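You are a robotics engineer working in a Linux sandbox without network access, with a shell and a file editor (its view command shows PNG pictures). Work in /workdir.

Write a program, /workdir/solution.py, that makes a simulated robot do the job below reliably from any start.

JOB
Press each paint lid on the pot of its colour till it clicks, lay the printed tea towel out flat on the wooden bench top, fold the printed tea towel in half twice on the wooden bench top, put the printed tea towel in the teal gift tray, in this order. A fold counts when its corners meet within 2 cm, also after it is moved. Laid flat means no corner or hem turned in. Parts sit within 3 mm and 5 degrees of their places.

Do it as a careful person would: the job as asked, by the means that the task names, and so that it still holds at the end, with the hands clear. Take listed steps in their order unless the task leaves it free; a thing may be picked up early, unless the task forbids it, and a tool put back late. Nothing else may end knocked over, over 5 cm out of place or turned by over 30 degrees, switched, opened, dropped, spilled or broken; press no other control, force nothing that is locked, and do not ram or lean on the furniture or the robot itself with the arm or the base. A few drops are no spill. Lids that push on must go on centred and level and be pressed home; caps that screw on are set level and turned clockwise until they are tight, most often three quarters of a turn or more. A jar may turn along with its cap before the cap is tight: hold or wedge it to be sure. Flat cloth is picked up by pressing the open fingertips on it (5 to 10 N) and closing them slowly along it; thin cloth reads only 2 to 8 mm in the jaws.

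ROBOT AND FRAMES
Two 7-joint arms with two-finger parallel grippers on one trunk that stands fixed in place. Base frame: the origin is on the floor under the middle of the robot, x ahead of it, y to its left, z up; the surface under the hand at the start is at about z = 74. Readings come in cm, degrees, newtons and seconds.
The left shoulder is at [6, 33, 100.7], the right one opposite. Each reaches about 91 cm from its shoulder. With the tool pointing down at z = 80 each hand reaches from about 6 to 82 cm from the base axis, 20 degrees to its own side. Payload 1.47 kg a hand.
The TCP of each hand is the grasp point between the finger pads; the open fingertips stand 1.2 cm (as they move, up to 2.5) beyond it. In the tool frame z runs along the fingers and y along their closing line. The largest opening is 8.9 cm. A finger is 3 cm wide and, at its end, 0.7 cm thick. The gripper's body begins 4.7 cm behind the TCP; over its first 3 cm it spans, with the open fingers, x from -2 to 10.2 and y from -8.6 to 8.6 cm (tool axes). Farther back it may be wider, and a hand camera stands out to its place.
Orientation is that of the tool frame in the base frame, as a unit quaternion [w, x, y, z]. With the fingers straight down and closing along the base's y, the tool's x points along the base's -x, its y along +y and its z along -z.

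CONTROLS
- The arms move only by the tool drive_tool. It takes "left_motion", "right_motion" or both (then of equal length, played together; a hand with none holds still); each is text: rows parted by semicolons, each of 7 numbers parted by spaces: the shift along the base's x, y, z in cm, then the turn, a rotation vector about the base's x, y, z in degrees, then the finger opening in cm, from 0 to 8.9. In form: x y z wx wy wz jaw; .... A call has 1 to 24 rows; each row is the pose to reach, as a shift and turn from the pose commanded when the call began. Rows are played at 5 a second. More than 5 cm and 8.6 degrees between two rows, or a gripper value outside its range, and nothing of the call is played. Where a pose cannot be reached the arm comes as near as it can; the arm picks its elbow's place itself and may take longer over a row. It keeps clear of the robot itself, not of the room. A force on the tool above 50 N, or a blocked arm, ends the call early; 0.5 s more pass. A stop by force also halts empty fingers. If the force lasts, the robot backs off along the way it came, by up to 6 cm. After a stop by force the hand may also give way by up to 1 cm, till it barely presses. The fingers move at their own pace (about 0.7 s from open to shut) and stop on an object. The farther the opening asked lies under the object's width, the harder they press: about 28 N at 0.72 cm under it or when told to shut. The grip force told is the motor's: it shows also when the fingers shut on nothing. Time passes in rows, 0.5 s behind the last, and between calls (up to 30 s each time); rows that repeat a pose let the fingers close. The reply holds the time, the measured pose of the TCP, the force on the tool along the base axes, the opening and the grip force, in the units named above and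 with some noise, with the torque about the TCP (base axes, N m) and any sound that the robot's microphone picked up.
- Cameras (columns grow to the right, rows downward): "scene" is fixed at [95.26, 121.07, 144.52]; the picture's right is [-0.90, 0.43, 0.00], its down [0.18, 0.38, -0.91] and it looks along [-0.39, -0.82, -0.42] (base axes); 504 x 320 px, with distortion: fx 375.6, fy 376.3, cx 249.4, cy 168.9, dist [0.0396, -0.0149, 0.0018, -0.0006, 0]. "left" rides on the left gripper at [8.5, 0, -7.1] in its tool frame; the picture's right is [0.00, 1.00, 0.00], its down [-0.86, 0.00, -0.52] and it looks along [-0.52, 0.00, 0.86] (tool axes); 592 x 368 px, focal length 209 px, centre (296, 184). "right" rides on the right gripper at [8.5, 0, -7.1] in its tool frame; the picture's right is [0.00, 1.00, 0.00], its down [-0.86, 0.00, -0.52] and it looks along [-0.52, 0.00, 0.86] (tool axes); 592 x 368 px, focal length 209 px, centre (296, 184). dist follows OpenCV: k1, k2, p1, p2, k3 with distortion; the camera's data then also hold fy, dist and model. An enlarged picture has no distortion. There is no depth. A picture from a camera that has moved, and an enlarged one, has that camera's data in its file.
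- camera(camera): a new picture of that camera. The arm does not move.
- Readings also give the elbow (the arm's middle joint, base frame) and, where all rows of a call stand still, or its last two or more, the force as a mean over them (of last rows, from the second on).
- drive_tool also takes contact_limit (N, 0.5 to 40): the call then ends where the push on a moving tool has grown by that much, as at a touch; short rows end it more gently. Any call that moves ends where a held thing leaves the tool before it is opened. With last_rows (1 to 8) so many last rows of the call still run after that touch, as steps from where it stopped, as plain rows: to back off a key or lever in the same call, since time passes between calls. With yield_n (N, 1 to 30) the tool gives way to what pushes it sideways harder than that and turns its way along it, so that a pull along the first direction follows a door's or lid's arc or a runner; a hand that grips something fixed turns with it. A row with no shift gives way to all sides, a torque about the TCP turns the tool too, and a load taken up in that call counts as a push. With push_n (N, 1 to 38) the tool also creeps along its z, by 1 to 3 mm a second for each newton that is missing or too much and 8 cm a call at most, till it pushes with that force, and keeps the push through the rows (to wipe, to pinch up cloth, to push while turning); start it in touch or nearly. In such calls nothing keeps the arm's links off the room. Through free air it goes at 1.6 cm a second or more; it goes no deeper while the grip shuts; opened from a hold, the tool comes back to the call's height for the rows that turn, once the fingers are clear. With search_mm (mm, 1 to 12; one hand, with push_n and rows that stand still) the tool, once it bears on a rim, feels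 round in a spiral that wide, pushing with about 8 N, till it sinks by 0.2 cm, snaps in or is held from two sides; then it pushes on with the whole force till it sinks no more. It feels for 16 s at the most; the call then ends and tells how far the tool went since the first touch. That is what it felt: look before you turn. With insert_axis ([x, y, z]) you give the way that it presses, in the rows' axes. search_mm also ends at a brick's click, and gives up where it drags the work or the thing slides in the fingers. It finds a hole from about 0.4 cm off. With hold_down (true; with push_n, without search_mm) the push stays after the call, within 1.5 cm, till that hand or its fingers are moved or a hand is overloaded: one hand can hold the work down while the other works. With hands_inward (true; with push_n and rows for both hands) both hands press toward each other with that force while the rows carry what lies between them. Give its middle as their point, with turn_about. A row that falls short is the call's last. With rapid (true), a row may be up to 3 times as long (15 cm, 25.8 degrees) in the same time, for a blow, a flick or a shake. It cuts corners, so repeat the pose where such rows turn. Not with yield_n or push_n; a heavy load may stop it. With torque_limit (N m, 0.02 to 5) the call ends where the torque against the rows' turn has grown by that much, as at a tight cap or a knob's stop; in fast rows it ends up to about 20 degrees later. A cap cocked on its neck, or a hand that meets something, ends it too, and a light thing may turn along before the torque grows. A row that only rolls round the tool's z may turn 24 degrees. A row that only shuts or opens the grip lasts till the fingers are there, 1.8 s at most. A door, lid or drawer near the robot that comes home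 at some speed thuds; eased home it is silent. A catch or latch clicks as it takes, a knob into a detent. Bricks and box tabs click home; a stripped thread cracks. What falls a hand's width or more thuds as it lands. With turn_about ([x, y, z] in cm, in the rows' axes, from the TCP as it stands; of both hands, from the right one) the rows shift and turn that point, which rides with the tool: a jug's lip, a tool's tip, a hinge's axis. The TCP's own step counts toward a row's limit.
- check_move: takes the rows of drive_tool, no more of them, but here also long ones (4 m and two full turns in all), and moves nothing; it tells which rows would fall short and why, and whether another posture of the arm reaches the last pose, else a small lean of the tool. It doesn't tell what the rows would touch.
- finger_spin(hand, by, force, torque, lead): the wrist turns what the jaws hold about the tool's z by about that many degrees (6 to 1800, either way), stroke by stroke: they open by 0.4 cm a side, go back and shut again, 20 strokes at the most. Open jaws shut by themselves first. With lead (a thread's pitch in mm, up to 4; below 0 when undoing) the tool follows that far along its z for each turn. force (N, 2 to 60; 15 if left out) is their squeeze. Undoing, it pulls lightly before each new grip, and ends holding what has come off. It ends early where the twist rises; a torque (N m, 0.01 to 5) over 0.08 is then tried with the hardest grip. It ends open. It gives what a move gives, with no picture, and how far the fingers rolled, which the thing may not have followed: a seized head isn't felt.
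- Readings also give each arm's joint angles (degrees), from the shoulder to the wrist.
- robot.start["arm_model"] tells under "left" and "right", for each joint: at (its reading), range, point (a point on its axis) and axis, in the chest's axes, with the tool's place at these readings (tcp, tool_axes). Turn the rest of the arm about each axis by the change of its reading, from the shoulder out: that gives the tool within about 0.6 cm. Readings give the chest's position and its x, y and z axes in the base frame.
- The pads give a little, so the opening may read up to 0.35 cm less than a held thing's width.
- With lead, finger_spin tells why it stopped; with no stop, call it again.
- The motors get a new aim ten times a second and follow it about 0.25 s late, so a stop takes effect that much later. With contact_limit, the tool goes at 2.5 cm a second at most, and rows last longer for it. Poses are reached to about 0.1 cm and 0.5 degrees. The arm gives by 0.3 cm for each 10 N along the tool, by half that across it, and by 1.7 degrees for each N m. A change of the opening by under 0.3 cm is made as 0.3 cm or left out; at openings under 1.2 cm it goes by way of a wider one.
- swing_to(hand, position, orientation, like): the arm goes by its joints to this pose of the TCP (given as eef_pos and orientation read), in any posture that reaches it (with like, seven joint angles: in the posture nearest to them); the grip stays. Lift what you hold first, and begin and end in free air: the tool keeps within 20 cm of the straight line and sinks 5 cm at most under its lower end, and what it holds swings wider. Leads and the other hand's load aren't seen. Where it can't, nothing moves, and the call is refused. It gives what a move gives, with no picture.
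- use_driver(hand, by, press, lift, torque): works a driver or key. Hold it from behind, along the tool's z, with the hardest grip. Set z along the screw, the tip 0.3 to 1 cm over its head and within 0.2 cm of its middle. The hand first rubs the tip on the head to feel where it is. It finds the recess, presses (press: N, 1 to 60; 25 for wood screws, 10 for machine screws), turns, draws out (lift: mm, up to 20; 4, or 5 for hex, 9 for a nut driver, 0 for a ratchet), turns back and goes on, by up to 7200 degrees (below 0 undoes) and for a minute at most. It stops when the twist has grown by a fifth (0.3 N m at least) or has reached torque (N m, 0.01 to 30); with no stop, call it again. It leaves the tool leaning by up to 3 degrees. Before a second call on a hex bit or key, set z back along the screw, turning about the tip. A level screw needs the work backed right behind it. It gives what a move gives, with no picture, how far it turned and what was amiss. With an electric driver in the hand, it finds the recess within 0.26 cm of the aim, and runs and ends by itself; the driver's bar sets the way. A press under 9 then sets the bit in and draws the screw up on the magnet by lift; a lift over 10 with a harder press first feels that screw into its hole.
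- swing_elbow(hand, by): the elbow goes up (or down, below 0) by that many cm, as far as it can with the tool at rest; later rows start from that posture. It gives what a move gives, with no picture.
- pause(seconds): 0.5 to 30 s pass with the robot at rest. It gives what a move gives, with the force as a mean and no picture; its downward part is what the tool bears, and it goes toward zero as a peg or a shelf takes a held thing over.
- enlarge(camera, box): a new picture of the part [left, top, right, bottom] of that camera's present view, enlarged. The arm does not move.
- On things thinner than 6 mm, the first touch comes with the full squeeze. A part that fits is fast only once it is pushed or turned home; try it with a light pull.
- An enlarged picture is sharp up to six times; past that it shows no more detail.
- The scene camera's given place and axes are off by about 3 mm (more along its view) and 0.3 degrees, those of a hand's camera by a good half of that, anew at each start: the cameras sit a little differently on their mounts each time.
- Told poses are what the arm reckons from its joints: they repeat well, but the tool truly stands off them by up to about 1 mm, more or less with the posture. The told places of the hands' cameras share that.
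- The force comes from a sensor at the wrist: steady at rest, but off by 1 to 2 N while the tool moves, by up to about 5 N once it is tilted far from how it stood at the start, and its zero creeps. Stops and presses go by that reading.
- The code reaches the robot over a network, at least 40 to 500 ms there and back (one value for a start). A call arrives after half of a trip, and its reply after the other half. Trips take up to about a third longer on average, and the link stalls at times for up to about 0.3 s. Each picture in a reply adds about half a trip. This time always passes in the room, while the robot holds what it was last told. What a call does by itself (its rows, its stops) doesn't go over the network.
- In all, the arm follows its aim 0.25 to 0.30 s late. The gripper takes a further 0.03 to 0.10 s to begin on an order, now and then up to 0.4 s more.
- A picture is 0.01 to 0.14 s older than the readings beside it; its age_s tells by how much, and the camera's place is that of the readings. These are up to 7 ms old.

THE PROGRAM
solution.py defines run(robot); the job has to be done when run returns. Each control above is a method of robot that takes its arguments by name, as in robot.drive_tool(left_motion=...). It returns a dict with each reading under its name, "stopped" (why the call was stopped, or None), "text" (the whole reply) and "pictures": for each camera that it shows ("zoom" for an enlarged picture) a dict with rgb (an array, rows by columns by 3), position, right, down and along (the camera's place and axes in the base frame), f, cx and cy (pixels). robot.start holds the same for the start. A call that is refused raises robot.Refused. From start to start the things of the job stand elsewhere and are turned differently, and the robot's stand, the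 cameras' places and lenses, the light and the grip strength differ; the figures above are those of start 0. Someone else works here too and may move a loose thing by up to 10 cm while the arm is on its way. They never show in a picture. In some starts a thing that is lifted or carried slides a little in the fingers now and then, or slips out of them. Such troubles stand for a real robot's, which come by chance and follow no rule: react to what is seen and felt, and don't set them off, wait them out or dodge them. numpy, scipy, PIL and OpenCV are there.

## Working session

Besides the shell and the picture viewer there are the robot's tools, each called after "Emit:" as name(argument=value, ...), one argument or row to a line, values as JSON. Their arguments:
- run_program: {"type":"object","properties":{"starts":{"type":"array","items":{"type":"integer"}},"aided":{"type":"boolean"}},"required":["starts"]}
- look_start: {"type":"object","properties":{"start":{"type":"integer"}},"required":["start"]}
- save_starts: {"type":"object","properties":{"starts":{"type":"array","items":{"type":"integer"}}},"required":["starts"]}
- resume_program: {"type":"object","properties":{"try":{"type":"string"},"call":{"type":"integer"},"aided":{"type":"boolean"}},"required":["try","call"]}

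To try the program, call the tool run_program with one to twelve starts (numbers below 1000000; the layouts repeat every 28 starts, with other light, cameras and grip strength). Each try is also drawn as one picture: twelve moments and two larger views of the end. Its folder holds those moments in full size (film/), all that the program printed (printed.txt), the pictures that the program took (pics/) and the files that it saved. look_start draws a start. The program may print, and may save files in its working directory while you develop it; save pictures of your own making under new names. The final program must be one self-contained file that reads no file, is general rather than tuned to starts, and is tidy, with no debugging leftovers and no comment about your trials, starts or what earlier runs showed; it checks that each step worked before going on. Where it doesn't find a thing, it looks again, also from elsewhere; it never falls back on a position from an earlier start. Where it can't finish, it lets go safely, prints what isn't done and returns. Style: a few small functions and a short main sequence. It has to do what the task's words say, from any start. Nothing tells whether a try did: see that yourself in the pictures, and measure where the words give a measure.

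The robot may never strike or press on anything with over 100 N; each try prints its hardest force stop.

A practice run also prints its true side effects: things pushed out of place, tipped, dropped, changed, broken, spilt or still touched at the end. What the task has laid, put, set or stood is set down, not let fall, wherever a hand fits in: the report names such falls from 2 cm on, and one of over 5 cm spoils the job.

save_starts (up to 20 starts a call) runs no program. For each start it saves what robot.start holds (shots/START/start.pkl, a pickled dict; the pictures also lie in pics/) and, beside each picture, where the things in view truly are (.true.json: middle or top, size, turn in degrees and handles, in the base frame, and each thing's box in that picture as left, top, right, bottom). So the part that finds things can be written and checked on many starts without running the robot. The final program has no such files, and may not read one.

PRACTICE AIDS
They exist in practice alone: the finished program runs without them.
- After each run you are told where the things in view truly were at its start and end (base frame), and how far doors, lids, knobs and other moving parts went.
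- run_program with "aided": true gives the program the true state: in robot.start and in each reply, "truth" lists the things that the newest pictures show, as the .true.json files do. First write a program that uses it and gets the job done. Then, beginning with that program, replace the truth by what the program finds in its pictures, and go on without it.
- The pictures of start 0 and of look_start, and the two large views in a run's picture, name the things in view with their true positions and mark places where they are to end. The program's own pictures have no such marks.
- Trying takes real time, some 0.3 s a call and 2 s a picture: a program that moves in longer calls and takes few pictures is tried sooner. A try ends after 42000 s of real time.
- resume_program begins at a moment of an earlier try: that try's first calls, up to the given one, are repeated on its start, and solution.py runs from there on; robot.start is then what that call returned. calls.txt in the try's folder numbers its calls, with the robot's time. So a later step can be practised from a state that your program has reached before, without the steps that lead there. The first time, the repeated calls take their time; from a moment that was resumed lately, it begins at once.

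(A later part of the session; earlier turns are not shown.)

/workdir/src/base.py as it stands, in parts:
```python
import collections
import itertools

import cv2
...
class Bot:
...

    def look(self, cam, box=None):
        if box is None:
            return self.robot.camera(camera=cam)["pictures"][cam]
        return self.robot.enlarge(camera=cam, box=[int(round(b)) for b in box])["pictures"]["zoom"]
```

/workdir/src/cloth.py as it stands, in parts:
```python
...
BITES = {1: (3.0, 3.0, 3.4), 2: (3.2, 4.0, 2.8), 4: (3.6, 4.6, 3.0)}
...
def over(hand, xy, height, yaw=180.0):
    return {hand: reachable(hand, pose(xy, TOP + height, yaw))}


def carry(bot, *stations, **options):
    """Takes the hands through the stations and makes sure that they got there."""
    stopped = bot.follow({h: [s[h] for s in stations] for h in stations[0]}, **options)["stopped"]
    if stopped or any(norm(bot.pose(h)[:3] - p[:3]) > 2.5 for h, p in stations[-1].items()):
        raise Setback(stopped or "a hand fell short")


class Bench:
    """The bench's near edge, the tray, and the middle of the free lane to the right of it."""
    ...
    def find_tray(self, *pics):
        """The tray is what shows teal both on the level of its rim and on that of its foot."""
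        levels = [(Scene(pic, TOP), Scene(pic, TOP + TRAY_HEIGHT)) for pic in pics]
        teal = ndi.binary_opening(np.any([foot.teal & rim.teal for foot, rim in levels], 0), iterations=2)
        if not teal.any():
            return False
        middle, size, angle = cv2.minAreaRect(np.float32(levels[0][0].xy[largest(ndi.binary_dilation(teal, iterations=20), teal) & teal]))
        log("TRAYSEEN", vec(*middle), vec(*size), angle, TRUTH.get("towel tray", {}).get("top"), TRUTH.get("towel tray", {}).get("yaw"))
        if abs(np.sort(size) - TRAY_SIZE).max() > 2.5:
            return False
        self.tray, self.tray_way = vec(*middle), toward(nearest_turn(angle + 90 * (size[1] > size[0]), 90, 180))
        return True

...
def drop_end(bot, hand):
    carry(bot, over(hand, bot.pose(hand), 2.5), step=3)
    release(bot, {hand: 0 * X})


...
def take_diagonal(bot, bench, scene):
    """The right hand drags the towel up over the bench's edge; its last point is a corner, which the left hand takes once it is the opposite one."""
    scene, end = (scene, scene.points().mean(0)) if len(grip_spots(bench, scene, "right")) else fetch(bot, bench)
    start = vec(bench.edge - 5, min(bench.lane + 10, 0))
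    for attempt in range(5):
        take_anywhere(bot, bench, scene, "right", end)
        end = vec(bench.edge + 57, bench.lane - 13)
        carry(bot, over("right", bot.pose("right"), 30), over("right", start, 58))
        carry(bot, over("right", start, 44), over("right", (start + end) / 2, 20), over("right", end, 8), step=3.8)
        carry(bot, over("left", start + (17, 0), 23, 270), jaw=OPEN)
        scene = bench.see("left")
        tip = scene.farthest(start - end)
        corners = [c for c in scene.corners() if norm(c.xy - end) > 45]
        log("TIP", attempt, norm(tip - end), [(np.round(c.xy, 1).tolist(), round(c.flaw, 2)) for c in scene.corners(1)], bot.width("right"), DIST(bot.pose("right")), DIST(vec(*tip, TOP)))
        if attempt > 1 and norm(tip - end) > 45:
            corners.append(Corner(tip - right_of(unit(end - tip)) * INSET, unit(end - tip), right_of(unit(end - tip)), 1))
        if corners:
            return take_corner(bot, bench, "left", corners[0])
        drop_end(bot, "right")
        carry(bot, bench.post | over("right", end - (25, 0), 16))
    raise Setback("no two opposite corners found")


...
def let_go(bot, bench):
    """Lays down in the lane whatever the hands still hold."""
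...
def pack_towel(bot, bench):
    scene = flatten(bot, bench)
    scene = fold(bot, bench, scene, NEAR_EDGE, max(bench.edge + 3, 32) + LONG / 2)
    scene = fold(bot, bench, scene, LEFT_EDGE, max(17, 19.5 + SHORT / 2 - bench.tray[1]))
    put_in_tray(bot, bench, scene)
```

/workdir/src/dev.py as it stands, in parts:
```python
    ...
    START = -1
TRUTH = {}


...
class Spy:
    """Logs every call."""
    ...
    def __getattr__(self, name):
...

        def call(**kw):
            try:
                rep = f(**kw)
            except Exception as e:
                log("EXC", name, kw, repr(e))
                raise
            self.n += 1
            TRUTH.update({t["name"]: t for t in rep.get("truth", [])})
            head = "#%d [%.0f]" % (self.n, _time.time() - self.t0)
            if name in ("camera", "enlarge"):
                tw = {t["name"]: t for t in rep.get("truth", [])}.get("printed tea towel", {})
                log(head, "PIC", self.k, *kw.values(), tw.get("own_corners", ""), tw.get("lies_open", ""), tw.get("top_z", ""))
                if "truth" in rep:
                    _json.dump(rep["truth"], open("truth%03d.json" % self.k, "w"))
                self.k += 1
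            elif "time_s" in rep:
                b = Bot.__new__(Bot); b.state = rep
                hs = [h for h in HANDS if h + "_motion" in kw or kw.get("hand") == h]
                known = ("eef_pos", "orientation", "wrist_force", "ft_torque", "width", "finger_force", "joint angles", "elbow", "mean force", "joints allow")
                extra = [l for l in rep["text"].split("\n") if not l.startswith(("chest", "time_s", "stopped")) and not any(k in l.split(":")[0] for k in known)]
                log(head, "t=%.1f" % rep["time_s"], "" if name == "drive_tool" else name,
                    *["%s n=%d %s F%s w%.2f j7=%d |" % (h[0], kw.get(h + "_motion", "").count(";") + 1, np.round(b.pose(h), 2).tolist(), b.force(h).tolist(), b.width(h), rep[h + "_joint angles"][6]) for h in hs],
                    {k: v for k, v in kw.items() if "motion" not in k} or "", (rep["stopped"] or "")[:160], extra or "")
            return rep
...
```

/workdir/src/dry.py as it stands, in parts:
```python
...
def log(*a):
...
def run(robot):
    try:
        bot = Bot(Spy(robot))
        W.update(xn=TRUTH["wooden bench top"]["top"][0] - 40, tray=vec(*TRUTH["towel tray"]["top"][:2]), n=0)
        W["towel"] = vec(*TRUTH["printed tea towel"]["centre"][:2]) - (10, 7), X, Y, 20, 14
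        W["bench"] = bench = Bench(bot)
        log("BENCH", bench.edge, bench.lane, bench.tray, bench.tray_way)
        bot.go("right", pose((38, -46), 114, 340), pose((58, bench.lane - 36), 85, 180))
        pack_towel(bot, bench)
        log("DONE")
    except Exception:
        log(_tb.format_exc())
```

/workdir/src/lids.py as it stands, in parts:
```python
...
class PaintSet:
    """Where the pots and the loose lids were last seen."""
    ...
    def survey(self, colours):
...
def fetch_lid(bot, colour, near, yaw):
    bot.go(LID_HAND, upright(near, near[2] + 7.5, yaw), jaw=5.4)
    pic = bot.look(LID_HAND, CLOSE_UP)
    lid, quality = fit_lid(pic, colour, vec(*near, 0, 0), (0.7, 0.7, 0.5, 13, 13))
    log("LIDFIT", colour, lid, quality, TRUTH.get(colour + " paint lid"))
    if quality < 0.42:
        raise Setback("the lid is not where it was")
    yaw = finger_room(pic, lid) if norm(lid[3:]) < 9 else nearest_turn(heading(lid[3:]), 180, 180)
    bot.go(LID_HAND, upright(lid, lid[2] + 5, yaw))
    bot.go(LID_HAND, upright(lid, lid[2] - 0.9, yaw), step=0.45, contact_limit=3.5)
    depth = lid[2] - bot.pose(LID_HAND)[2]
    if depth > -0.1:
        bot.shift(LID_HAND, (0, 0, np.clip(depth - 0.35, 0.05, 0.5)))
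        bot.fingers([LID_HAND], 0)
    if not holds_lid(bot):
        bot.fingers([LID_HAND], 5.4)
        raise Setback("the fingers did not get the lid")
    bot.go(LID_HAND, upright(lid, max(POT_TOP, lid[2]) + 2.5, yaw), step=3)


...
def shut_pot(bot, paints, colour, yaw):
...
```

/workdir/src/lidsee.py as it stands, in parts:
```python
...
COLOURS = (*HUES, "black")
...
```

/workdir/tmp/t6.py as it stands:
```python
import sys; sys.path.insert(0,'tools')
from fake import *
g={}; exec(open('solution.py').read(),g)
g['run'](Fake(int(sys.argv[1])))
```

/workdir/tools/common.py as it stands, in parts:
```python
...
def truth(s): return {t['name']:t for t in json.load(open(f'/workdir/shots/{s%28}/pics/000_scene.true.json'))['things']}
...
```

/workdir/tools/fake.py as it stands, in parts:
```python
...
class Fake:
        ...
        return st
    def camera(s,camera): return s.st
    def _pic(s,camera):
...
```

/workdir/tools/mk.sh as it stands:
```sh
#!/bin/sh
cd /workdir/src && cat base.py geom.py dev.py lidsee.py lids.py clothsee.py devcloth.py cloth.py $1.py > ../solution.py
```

```bash
cd /workdir; for s in 2 7 18; do echo == $s; tail -22 runs/011_start$s/log.txt | grep -v '^ *[~^]\|File' | cut -c1-330 | tail -14; done; for s in 5 25 15; do echo == $s; grep -v "elbows" runs/011_start$s/log.txt | grep "reach\|block\|joint\|Setback" | cut -c1-330; grep -A1 "^#12[45]" runs/011_start$s/log.txt | cut -c1-250; done
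```

```text
== 2
    pack_towel(bot, bench)
    scene = flatten(bot, bench)
    comb_out(bot, bench, *take_short_edge(bot, bench, scene))
    yaws = {"left": take_diagonal(bot, bench, scene), "right": 90.0}
    return take_corner(bot, bench, "left", corners[0])
    if not pinch(bot, bench, {hand: Bite(corner.xy + corner.short * INSET + corner.long * BITE, -corner.long, yaw)}, BITE + GAP, LAYER):
    carry(bot, *({h: reachable(h, raised(at(h, opening), z), 64.2) for h in bites} for z in (8, 3.5, 1.5)), jaw=opening)
    raise Setback(stopped or "a hand fell short")
<run_path>.Setback: a hand fell short

== 7
    pack_towel(bot, bench)
    scene = flatten(bot, bench)
    comb_out(bot, bench, *take_short_edge(bot, bench, scene))
    yaws = {"left": take_diagonal(bot, bench, scene), "right": 90.0}
    return take_corner(bot, bench, "left", corners[0])
    if not pinch(bot, bench, {hand: Bite(corner.xy + corner.short * INSET + corner.long * BITE, -corner.long, yaw)}, BITE + GAP, LAYER):
    carry(bot, *({h: reachable(h, raised(at(h, opening), z), 64.2) for h in bites} for z in (8, 3.5, 1.5)), jaw=opening)
    raise Setback(stopped or "a hand fell short")
<run_path>.Setback: a hand fell short

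== 18
    pack_towel(bot, bench)
    scene = flatten(bot, bench)
    comb_out(bot, bench, *take_short_edge(bot, bench, scene))
    yaws = {"left": take_diagonal(bot, bench, scene), "right": 90.0}
    return take_corner(bot, bench, "left", corners[0])
    if not pinch(bot, bench, {hand: Bite(corner.xy + corner.short * INSET + corner.long * BITE, -corner.long, yaw)}, BITE + GAP, LAYER):
    carry(bot, *({h: reachable(h, raised(at(h, opening), z), 64.2) for h in bites} for z in (8, 3.5, 1.5)), jaw=opening)
    raise Setback(stopped or "a hand fell short")
<run_path>.Setback: a hand fell short

== 5
    raise Setback("the towel is not to be seen")
<run_path>.Setback: the towel is not to be seen
#124 [1099] t=275.4  l n=5 [40.43, 47.06, 77.71, 270.0, 0.32, 0.0] F[0.1, 0.3, 0.8] w0.20 j7=68 | r n=5 [40.51, 28.88, 77.52, 270.0, 0.16, -0.16] F[-0.3, 0.0, 0.1] w0.20 j7=-41 |   
    elbows [3.0, 36.99, 129.99] [12.7, -6.01, 111.2] [12.7, -15.5, -38.2, 153.2, -15.3, 40.1, 77.5] [83.5, 61.7, -42.9, 54.1, 38.5, 75.8, -41.4]
#125 [1110] t=278.3  l n=7 [42.2, 47.02, 83.68, 270.16, 0.16, 0.0] F[0.0, 0.3, 0.3] w0.20 j7=74 | r n=7 [42.18, 28.82, 83.52, 270.08, 0.24, -0.08] F[-0.7, 0.4, 0.7] w0.20 j7=-37 |   
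    elbows [10.59, 35.12, 130.02] [15.91, -5.8, 107.6] [18.0, -0.5, -40.3, 149.1, -0.4, 31.1, 68.0] [76.8, 68.8, -40.4, 45.7, 38.5, 75.2, -41.8]
== 25
    raise Setback("the towel is not to be seen")
<run_path>.Setback: the towel is not to be seen
#124 [910] t=278.7  l n=5 [50.56, 47.01, 77.67, 269.84, 0.0, 0.16] F[-0.3, -0.3, -0.2] w0.20 j7=72 | r n=5 [50.68, 28.95, 77.95, 269.84, 0.1, 13.73] F[-0.1, 0.1, 0.3] w0.20 j7=-49 |   
    elbows [13.2, 35.4, 129.5] [16.99, -7.9, 112.21] [-17.4, 4.6, -1.2, 134.5, 0.0, 40.9, 71.2] [71.5, 58.1, -28.1, 58.2, 27.9, 57.1, -45.1]
#125 [917] t=281.8  l n=7 [52.3, 46.96, 83.68, 269.84, 0.0, 0.16] F[-0.4, -0.3, -0.3] w0.20 j7=73 | r n=7 [52.35, 27.59, 83.75, 269.84, 0.1, 13.73] F[0.0, 0.2, 0.5] w0.20 j7=-49 |   
    elbows [17.91, 36.61, 127.71] [22.12, -8.79, 107.1] [-16.6, 14.6, -0.8, 128.8, 0.2, 36.5, 72.3] [60.1, 68.2, -21.6, 42.9, 32.1, 62.1, -49.5]
== 15
    raise Setback("the towel is not to be seen")
<run_path>.Setback: the towel is not to be seen
#124 [1064] t=276.9  l n=6 [47.05, 51.62, 77.69, 270.0, 0.0, -0.32] F[-0.4, 0.0, 0.2] w0.20 j7=55 | r n=6 [47.14, 33.53, 78.06, 269.92, 0.01, 20.03] F[-0.1, 0.4, -0.3] w0.20 j7=-30 |   
    elbows [11.99, 35.12, 129.79] [22.71, -11.21, 112.18] [10.7, 2.5, -37.0, 137.8, 2.0, 40.3, 62.2] [48.4, 57.9, 22.6, 58.7, -23.4, 50.8, -19.4]
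#125 [1070] t=279.7  l n=7 [48.71, 51.64, 83.71, 270.0, 0.0, -0.32] F[-0.5, 0.1, 0.0] w0.20 j7=60 | r n=7 [48.73, 31.52, 83.58, 269.92, 0.01, 20.03] F[-0.1, 0.5, -0.1] w0.20 j7=-31 |   
    elbows [18.0, 34.09, 127.91] [25.51, -11.61, 107.51] [8.7, 14.7, -32.9, 132.0, 13.8, 36.5, 55.5] [42.8, 67.8, 28.1, 48.8, -17.3, 50.7, -30.2]
```

```bash
cd /workdir && for s in 2 7 18; do echo == $s; grep -A1 "^#" runs/011_start$s/log.txt | tail -6 | cut -c1-480; done; python - <<'E'
import re
for s in (5,25,15):
    L=open(f'/workdir/runs/011_start{s}/log.txt').read().split('\n'); t0=0
    out=[]
    for l in L:
        m=re.match(r'#(\d+) \[\d+\] t=([\d.]+) .*?n=(\d+)',l)
        if m:
            t=float(m.group(2)); ex=t-t0-int(m.group(3))*.2; t0=t
            if ex>1.6: out.append((int(m.group(1)),round(ex,1)))
    print(s,out)
E
```

```text
== 2
    elbows [9.51, 32.1, 130.2] [31.6, -22.69, 111.99] [2.3, -3.2, 8.3, 80.0, 0.3, 103.3, 10.7] [31.9, 63.3, -66.0, 64.9, 59.0, 74.6, -25.6]
#45 [622] t=113.1  l n=12 [34.46, -12.58, 99.51, 269.92, 0.16, -0.0] F[0.0, 0.2, 0.3] w0.20 j7=153 |   
    elbows [9.51, 32.1, 130.2] [33.59, -25.99, 109.5] [2.4, -3.2, 8.3, 79.9, 0.3, 103.3, 10.7] [23.8, 68.0, -63.1, 52.6, 59.5, 75.0, -22.4]
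--
#46 [631] t=114.7  l n=24 [34.26, -12.8, 98.77, 261.72, 0.07, -0.09] F[0.3, 0.1, 0.5] w0.20 j7=146 |   ['left hand out of reach, approached as far as the arm can: row 2 (row 2: the arm would meet the other arm; short by 0.7 cm and 7.0 degrees)']
    elbows [14.6, 25.3, 128.1] [33.51, -25.9, 109.49] [26.4, 14.0, 36.2, 93.8, -8.6, 74.9, 153.8] [23.9, 67.9, -63.1, 52.8, 59.5, 74.9, -22.5]
== 7
    elbows [9.31, 32.19, 130.3] [31.48, -30.81, 115.89] [3.9, -3.7, 6.6, 80.7, 0.6, 102.8, 10.9] [9.8, 50.0, -24.0, 67.6, 24.3, 46.8, -17.1]
#46 [567] t=117.0  l n=12 [39.47, -17.82, 99.53, 269.92, -0.32, 0.0] F[0.5, 0.1, -0.1] w0.20 j7=153 |   
    elbows [9.31, 32.19, 130.3] [33.39, -32.1, 112.39] [3.9, -3.7, 6.6, 80.7, 0.5, 102.8, 10.9] [6.2, 57.5, -22.6, 56.4, 24.7, 47.7, -16.6]
--
#47 [575] t=119.1  l n=11 [37.3, -20.49, 89.59, 232.62, 0.56, -1.13] F[0.9, -0.4, -0.2] w0.20 j7=123 |   ['left hand out of reach, approached as far as the arm can: row 6 (row 6: the arm would meet the other arm; short by 1.4 cm and 5.0 degrees)']
    elbows [19.0, 19.49, 123.81] [33.42, -32.1, 112.3] [39.4, 29.6, 25.0, 70.7, -11.9, 82.3, 153.0] [6.1, 57.6, -22.6, 56.7, 24.8, 47.4, -16.7]
== 18
    elbows [9.42, 32.1, 130.29] [32.59, -30.68, 113.8] [1.5, -3.4, 8.8, 80.2, 0.7, 103.2, 10.6] [8.9, 54.2, -20.3, 64.7, 25.2, 34.0, -16.4]
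#46 [678] t=126.5  l n=12 [44.42, -16.2, 99.59, 269.68, 0.08, 0.08] F[0.1, -0.4, 0.4] w0.20 j7=148 |   
    elbows [9.42, 32.1, 130.29] [34.21, -31.9, 110.21] [1.5, -3.4, 8.8, 80.3, 0.7, 103.1, 10.6] [5.6, 61.7, -18.8, 54.1, 25.6, 33.0, -16.5]
--
#47 [691] t=131.6  l n=24 [41.77, -20.11, 88.68, 151.87, 1.17, 0.42] F[0.2, -0.1, 0.0] w0.20 j7=43 |   ['left hand out of reach, approached as far as the arm can: row 16 (row 16: the arm would meet the other arm; short by 0.7 cm and 7.0 degrees)']
    elbows [21.01, 19.11, 122.4] [34.18, -32.01, 110.09] [36.5, 33.9, 25.1, 64.0, -13.8, 84.9, 148.7] [5.6, 62.0, -18.8, 54.0, 25.6, 32.9, -16.4]
5 [(30, 1.7), (69, 2.8), (83, 2.2), (112, 2.1), (126, 1.8)]
25 [(69, 2.8), (70, 1.6), (83, 2.1), (97, 2.2), (112, 2.2), (125, 1.7)]
15 [(17, 1.8), (19, 1.7), (31, 1.8), (56, 1.7), (69, 2.7), (83, 2.7), (97, 2.1), (113, 1.9), (123, 2.4)]
```

View /workdir/runs/011_start7/film.png

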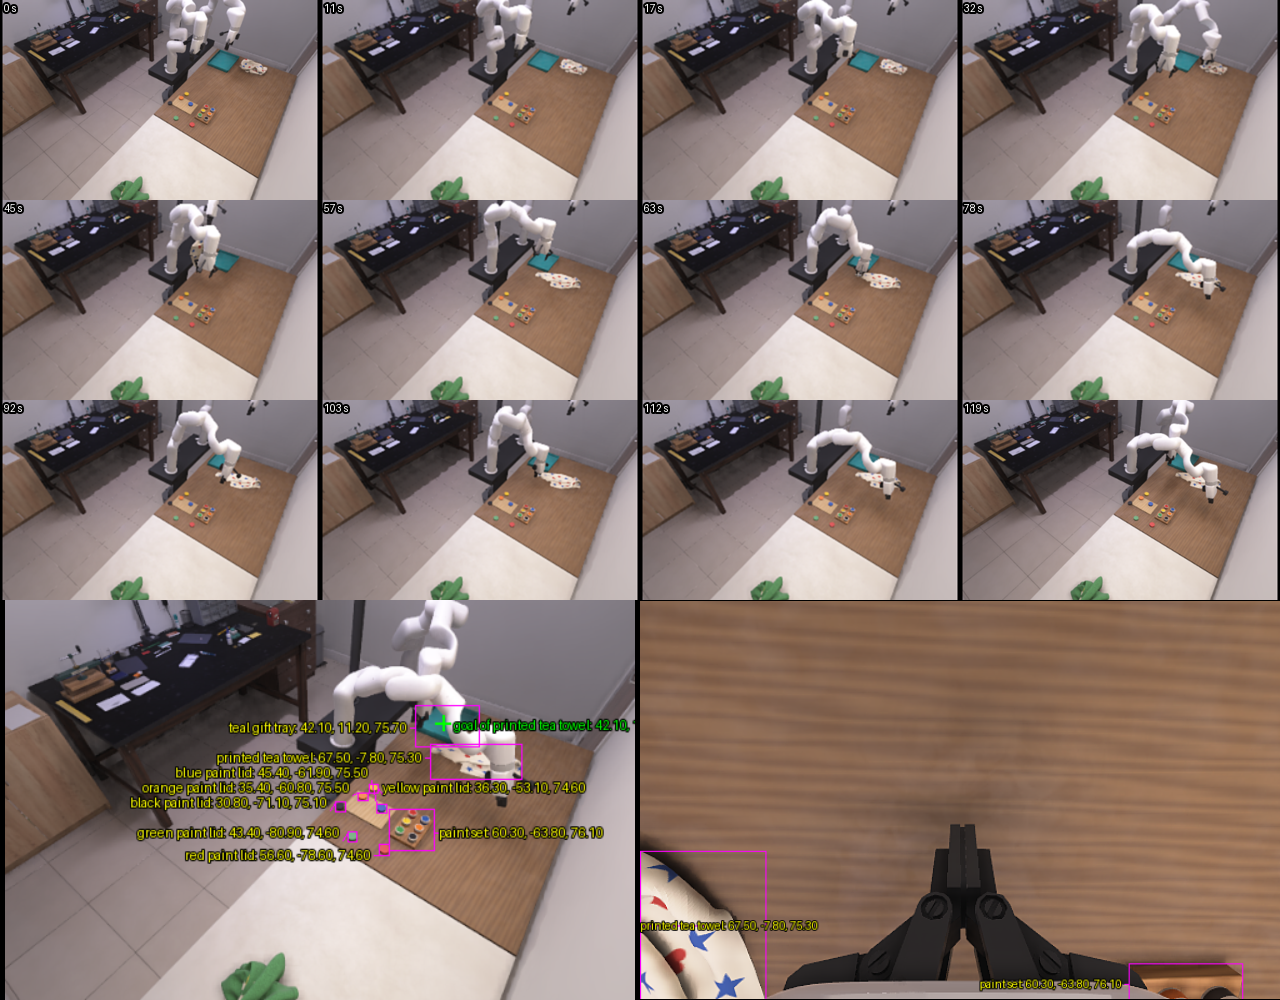

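```bash
cd /workdir && python - <<'E'
import sys; sys.path.insert(0,'tools')
from common import *
for s in range(28):
    t=truth(s); b=t['wooden bench top']['top']; ty=t['towel tray']['top'][1]; lane=np.clip(0,ty-45,ty-39)
    L=[v for k,v in t.items() if 'paint lid' in k]
    print(s,'xn %.0f lane %.0f'%(b[0]-40,lane),len(L),[round(v['centre'][1]-lane) for v in L if v['centre'][1]>lane-27],end=' | ')
s=open('src/cloth.py').read()
s=s.replace('''        carry(bot, over("right", start, 44), over("right", (start + end) / 2, 20), over("right", end, 8), step=3.8)
''','''        carry(bot, over("right", start, 44), over("right", (start + end) / 2, 20), over("right", end, 8), step=4.2)
        carry(bot, over("right", end - (17, 9), 17))
        bot.raise_elbow("right")
''')
s=s.replace('''        drop_end(bot, "right")
        carry(bot, bench.post | over("right", end - (25, 0), 16))''','''        carry(bot, bench.post | over("right", end - (10, 0), 6))
        drop_end(bot, "right")''')
open('src/cloth.py','w').write(s)
s=open('src/base.py').read()
s=s.replace('''    def look(self, cam''','''    def raise_elbow(self, h):
        with contextlib.suppress(self.robot.Refused):
            self.state = self.robot.swing_elbow(hand=h, by=10)

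    def look(self, cam''').replace("import collections\n","import collections\nimport contextlib\n")
open('src/base.py','w').write(s)
s=open('src/dev.py').read()
s=s.replace('''        def call(**kw):
''','''        def call(**kw):
            if _time.time() - self.t0 > CAP[0]:
                raise TimeoutError("cap")
''').replace("TRUTH = {}","TRUTH = {}\nCAP = [4200]")
open('src/dev.py','w').write(s)
E
cat > src/e9.py <<'E'


def main(robot):
    global TILT
    bot = Bot(Spy(robot))
    k = STARTS.index(START) if START in STARTS else 0
    TILT = [1.0, 1.5][k % 2]
    for n in (2, 4):
        BITES[n] = BITES[n][k // 2 % 3:] + BITES[n][:k // 2 % 3]
    log("VARIANT", TILT, BITES)
    bench = Bench(bot)
    log("BENCH", bench.edge, bench.lane, TRUTH["wooden bench top"]["top"][0] - 40)
    paints = PaintSet(bot)
    if any(t["centre"][1] > bench.lane - 23 for n, t in TRUTH.items() if "paint lid" in n):
        paints.survey(COLOURS)
    for colour in [c for c, p in paints.lids.items() if p[1] > bench.lane - 23]:
        for yaw in (180, 180, 260):
            try:
                shut_pot(bot, paints, colour, yaw)
                break
            except Setback as trouble:
                log("SETBACK", colour, trouble)
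                paints.lids.pop(colour, None)
    for _ in range(4):
        try:
            pack_towel(bot, bench)
            break
        except Setback as trouble:
            log("SETBACK", trouble, [f.name for f in _tb.extract_tb(trouble.__traceback__)][2:])
            let_go(bot, bench)


def run(robot):
    try:
        main(robot)
    except Exception:
        log(_tb.format_exc())
E
tools/mk.sh dry; sed -i 's/    def camera(s,camera): return s.st/    def swing_elbow(s,**k): return s.st/' tools/fake.py; python tmp/t6.py 18 | tail -1
```

```text
0 xn 27 lane -8 6 [-17] | 1 xn 32 lane -11 6 [-25] | 2 xn 22 lane -23 6 [-21, -19] | 3 xn 22 lane -12 6 [-24, -20, -14] | 4 xn 27 lane -15 6 [-25] | 5 xn 22 lane -2 5 [-17, -15] | 6 xn 32 lane -3 6 [-14] | 7 xn 27 lane -28 6 [-25] | 8 xn 27 lane -12 6 [-26, -19] | 9 xn 22 lane -20 6 [-19] | 10 xn 22 lane -0 6 [-26, -21] | 11 xn 27 lane -23 6 [-27, -18] | 12 xn 22 lane -3 6 [-13, -22] | 13 xn 22 lane 0 6 [] | 14 xn 32 lane -11 6 [-22] | 15 xn 27 lane 0 6 [-11] | 16 xn 27 lane -20 6 [-15] | 17 xn 32 lane -12 6 [-22] | 18 xn 32 lane -26 6 [-18] | 19 xn 32 lane -21 6 [-19, -20] | 20 xn 22 lane -9 6 [] | 21 xn 27 lane -18 6 [-18] | 22 xn 22 lane -11 6 [-21] | 23 xn 32 lane -2 6 [-16, -25] | 24 xn 22 lane -11 6 [] | 25 xn 32 lane -2 6 [-24] | 26 xn 22 lane -12 6 [-14, -19] | 27 xn 32 lane -12 6 [-24] | DONE
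```

```bash
cd /workdir && sed -i '1a STARTS = [1, 4, 7, 13, 20, 24, 25, 27, 2, 18, 32, 53]' src/e9.py && tools/mk.sh e9 && python tmp/t6.py 20 | tail -4 | cut -c1-200
```

```text
#44 [3] PIC 20 left   
SETBACK the towel is out of reach ['flatten', 'take_short_edge', 'take_diagonal', 'fetch', 'take_anywhere']
#45 [4] t=55.2  l n=1 [49.69, 54.56, 104.0, 270.0, 0.0, 0.0] F[0.0, 0.0, 0.0] w4.00 j7=128 | r n=1 [45.0, -40.44, 104.0, 90.0, 0.0, 0.0] F[0.0, 0.0, 0.0] w4.00 j7=21 |   
#46 [4] t=56.2  l n=1 [49.69, 54.56, 104.0, 270.0, 0.0, 0.0] F[0.0, 0.0, 0.0] w4.00 j7=128 | r n=1 [45.0, -40.44, 104.0, 90.0, 0.0, 0.0] F[0.0, 0.0, 0.0] w4.00 j7=21 |   
```

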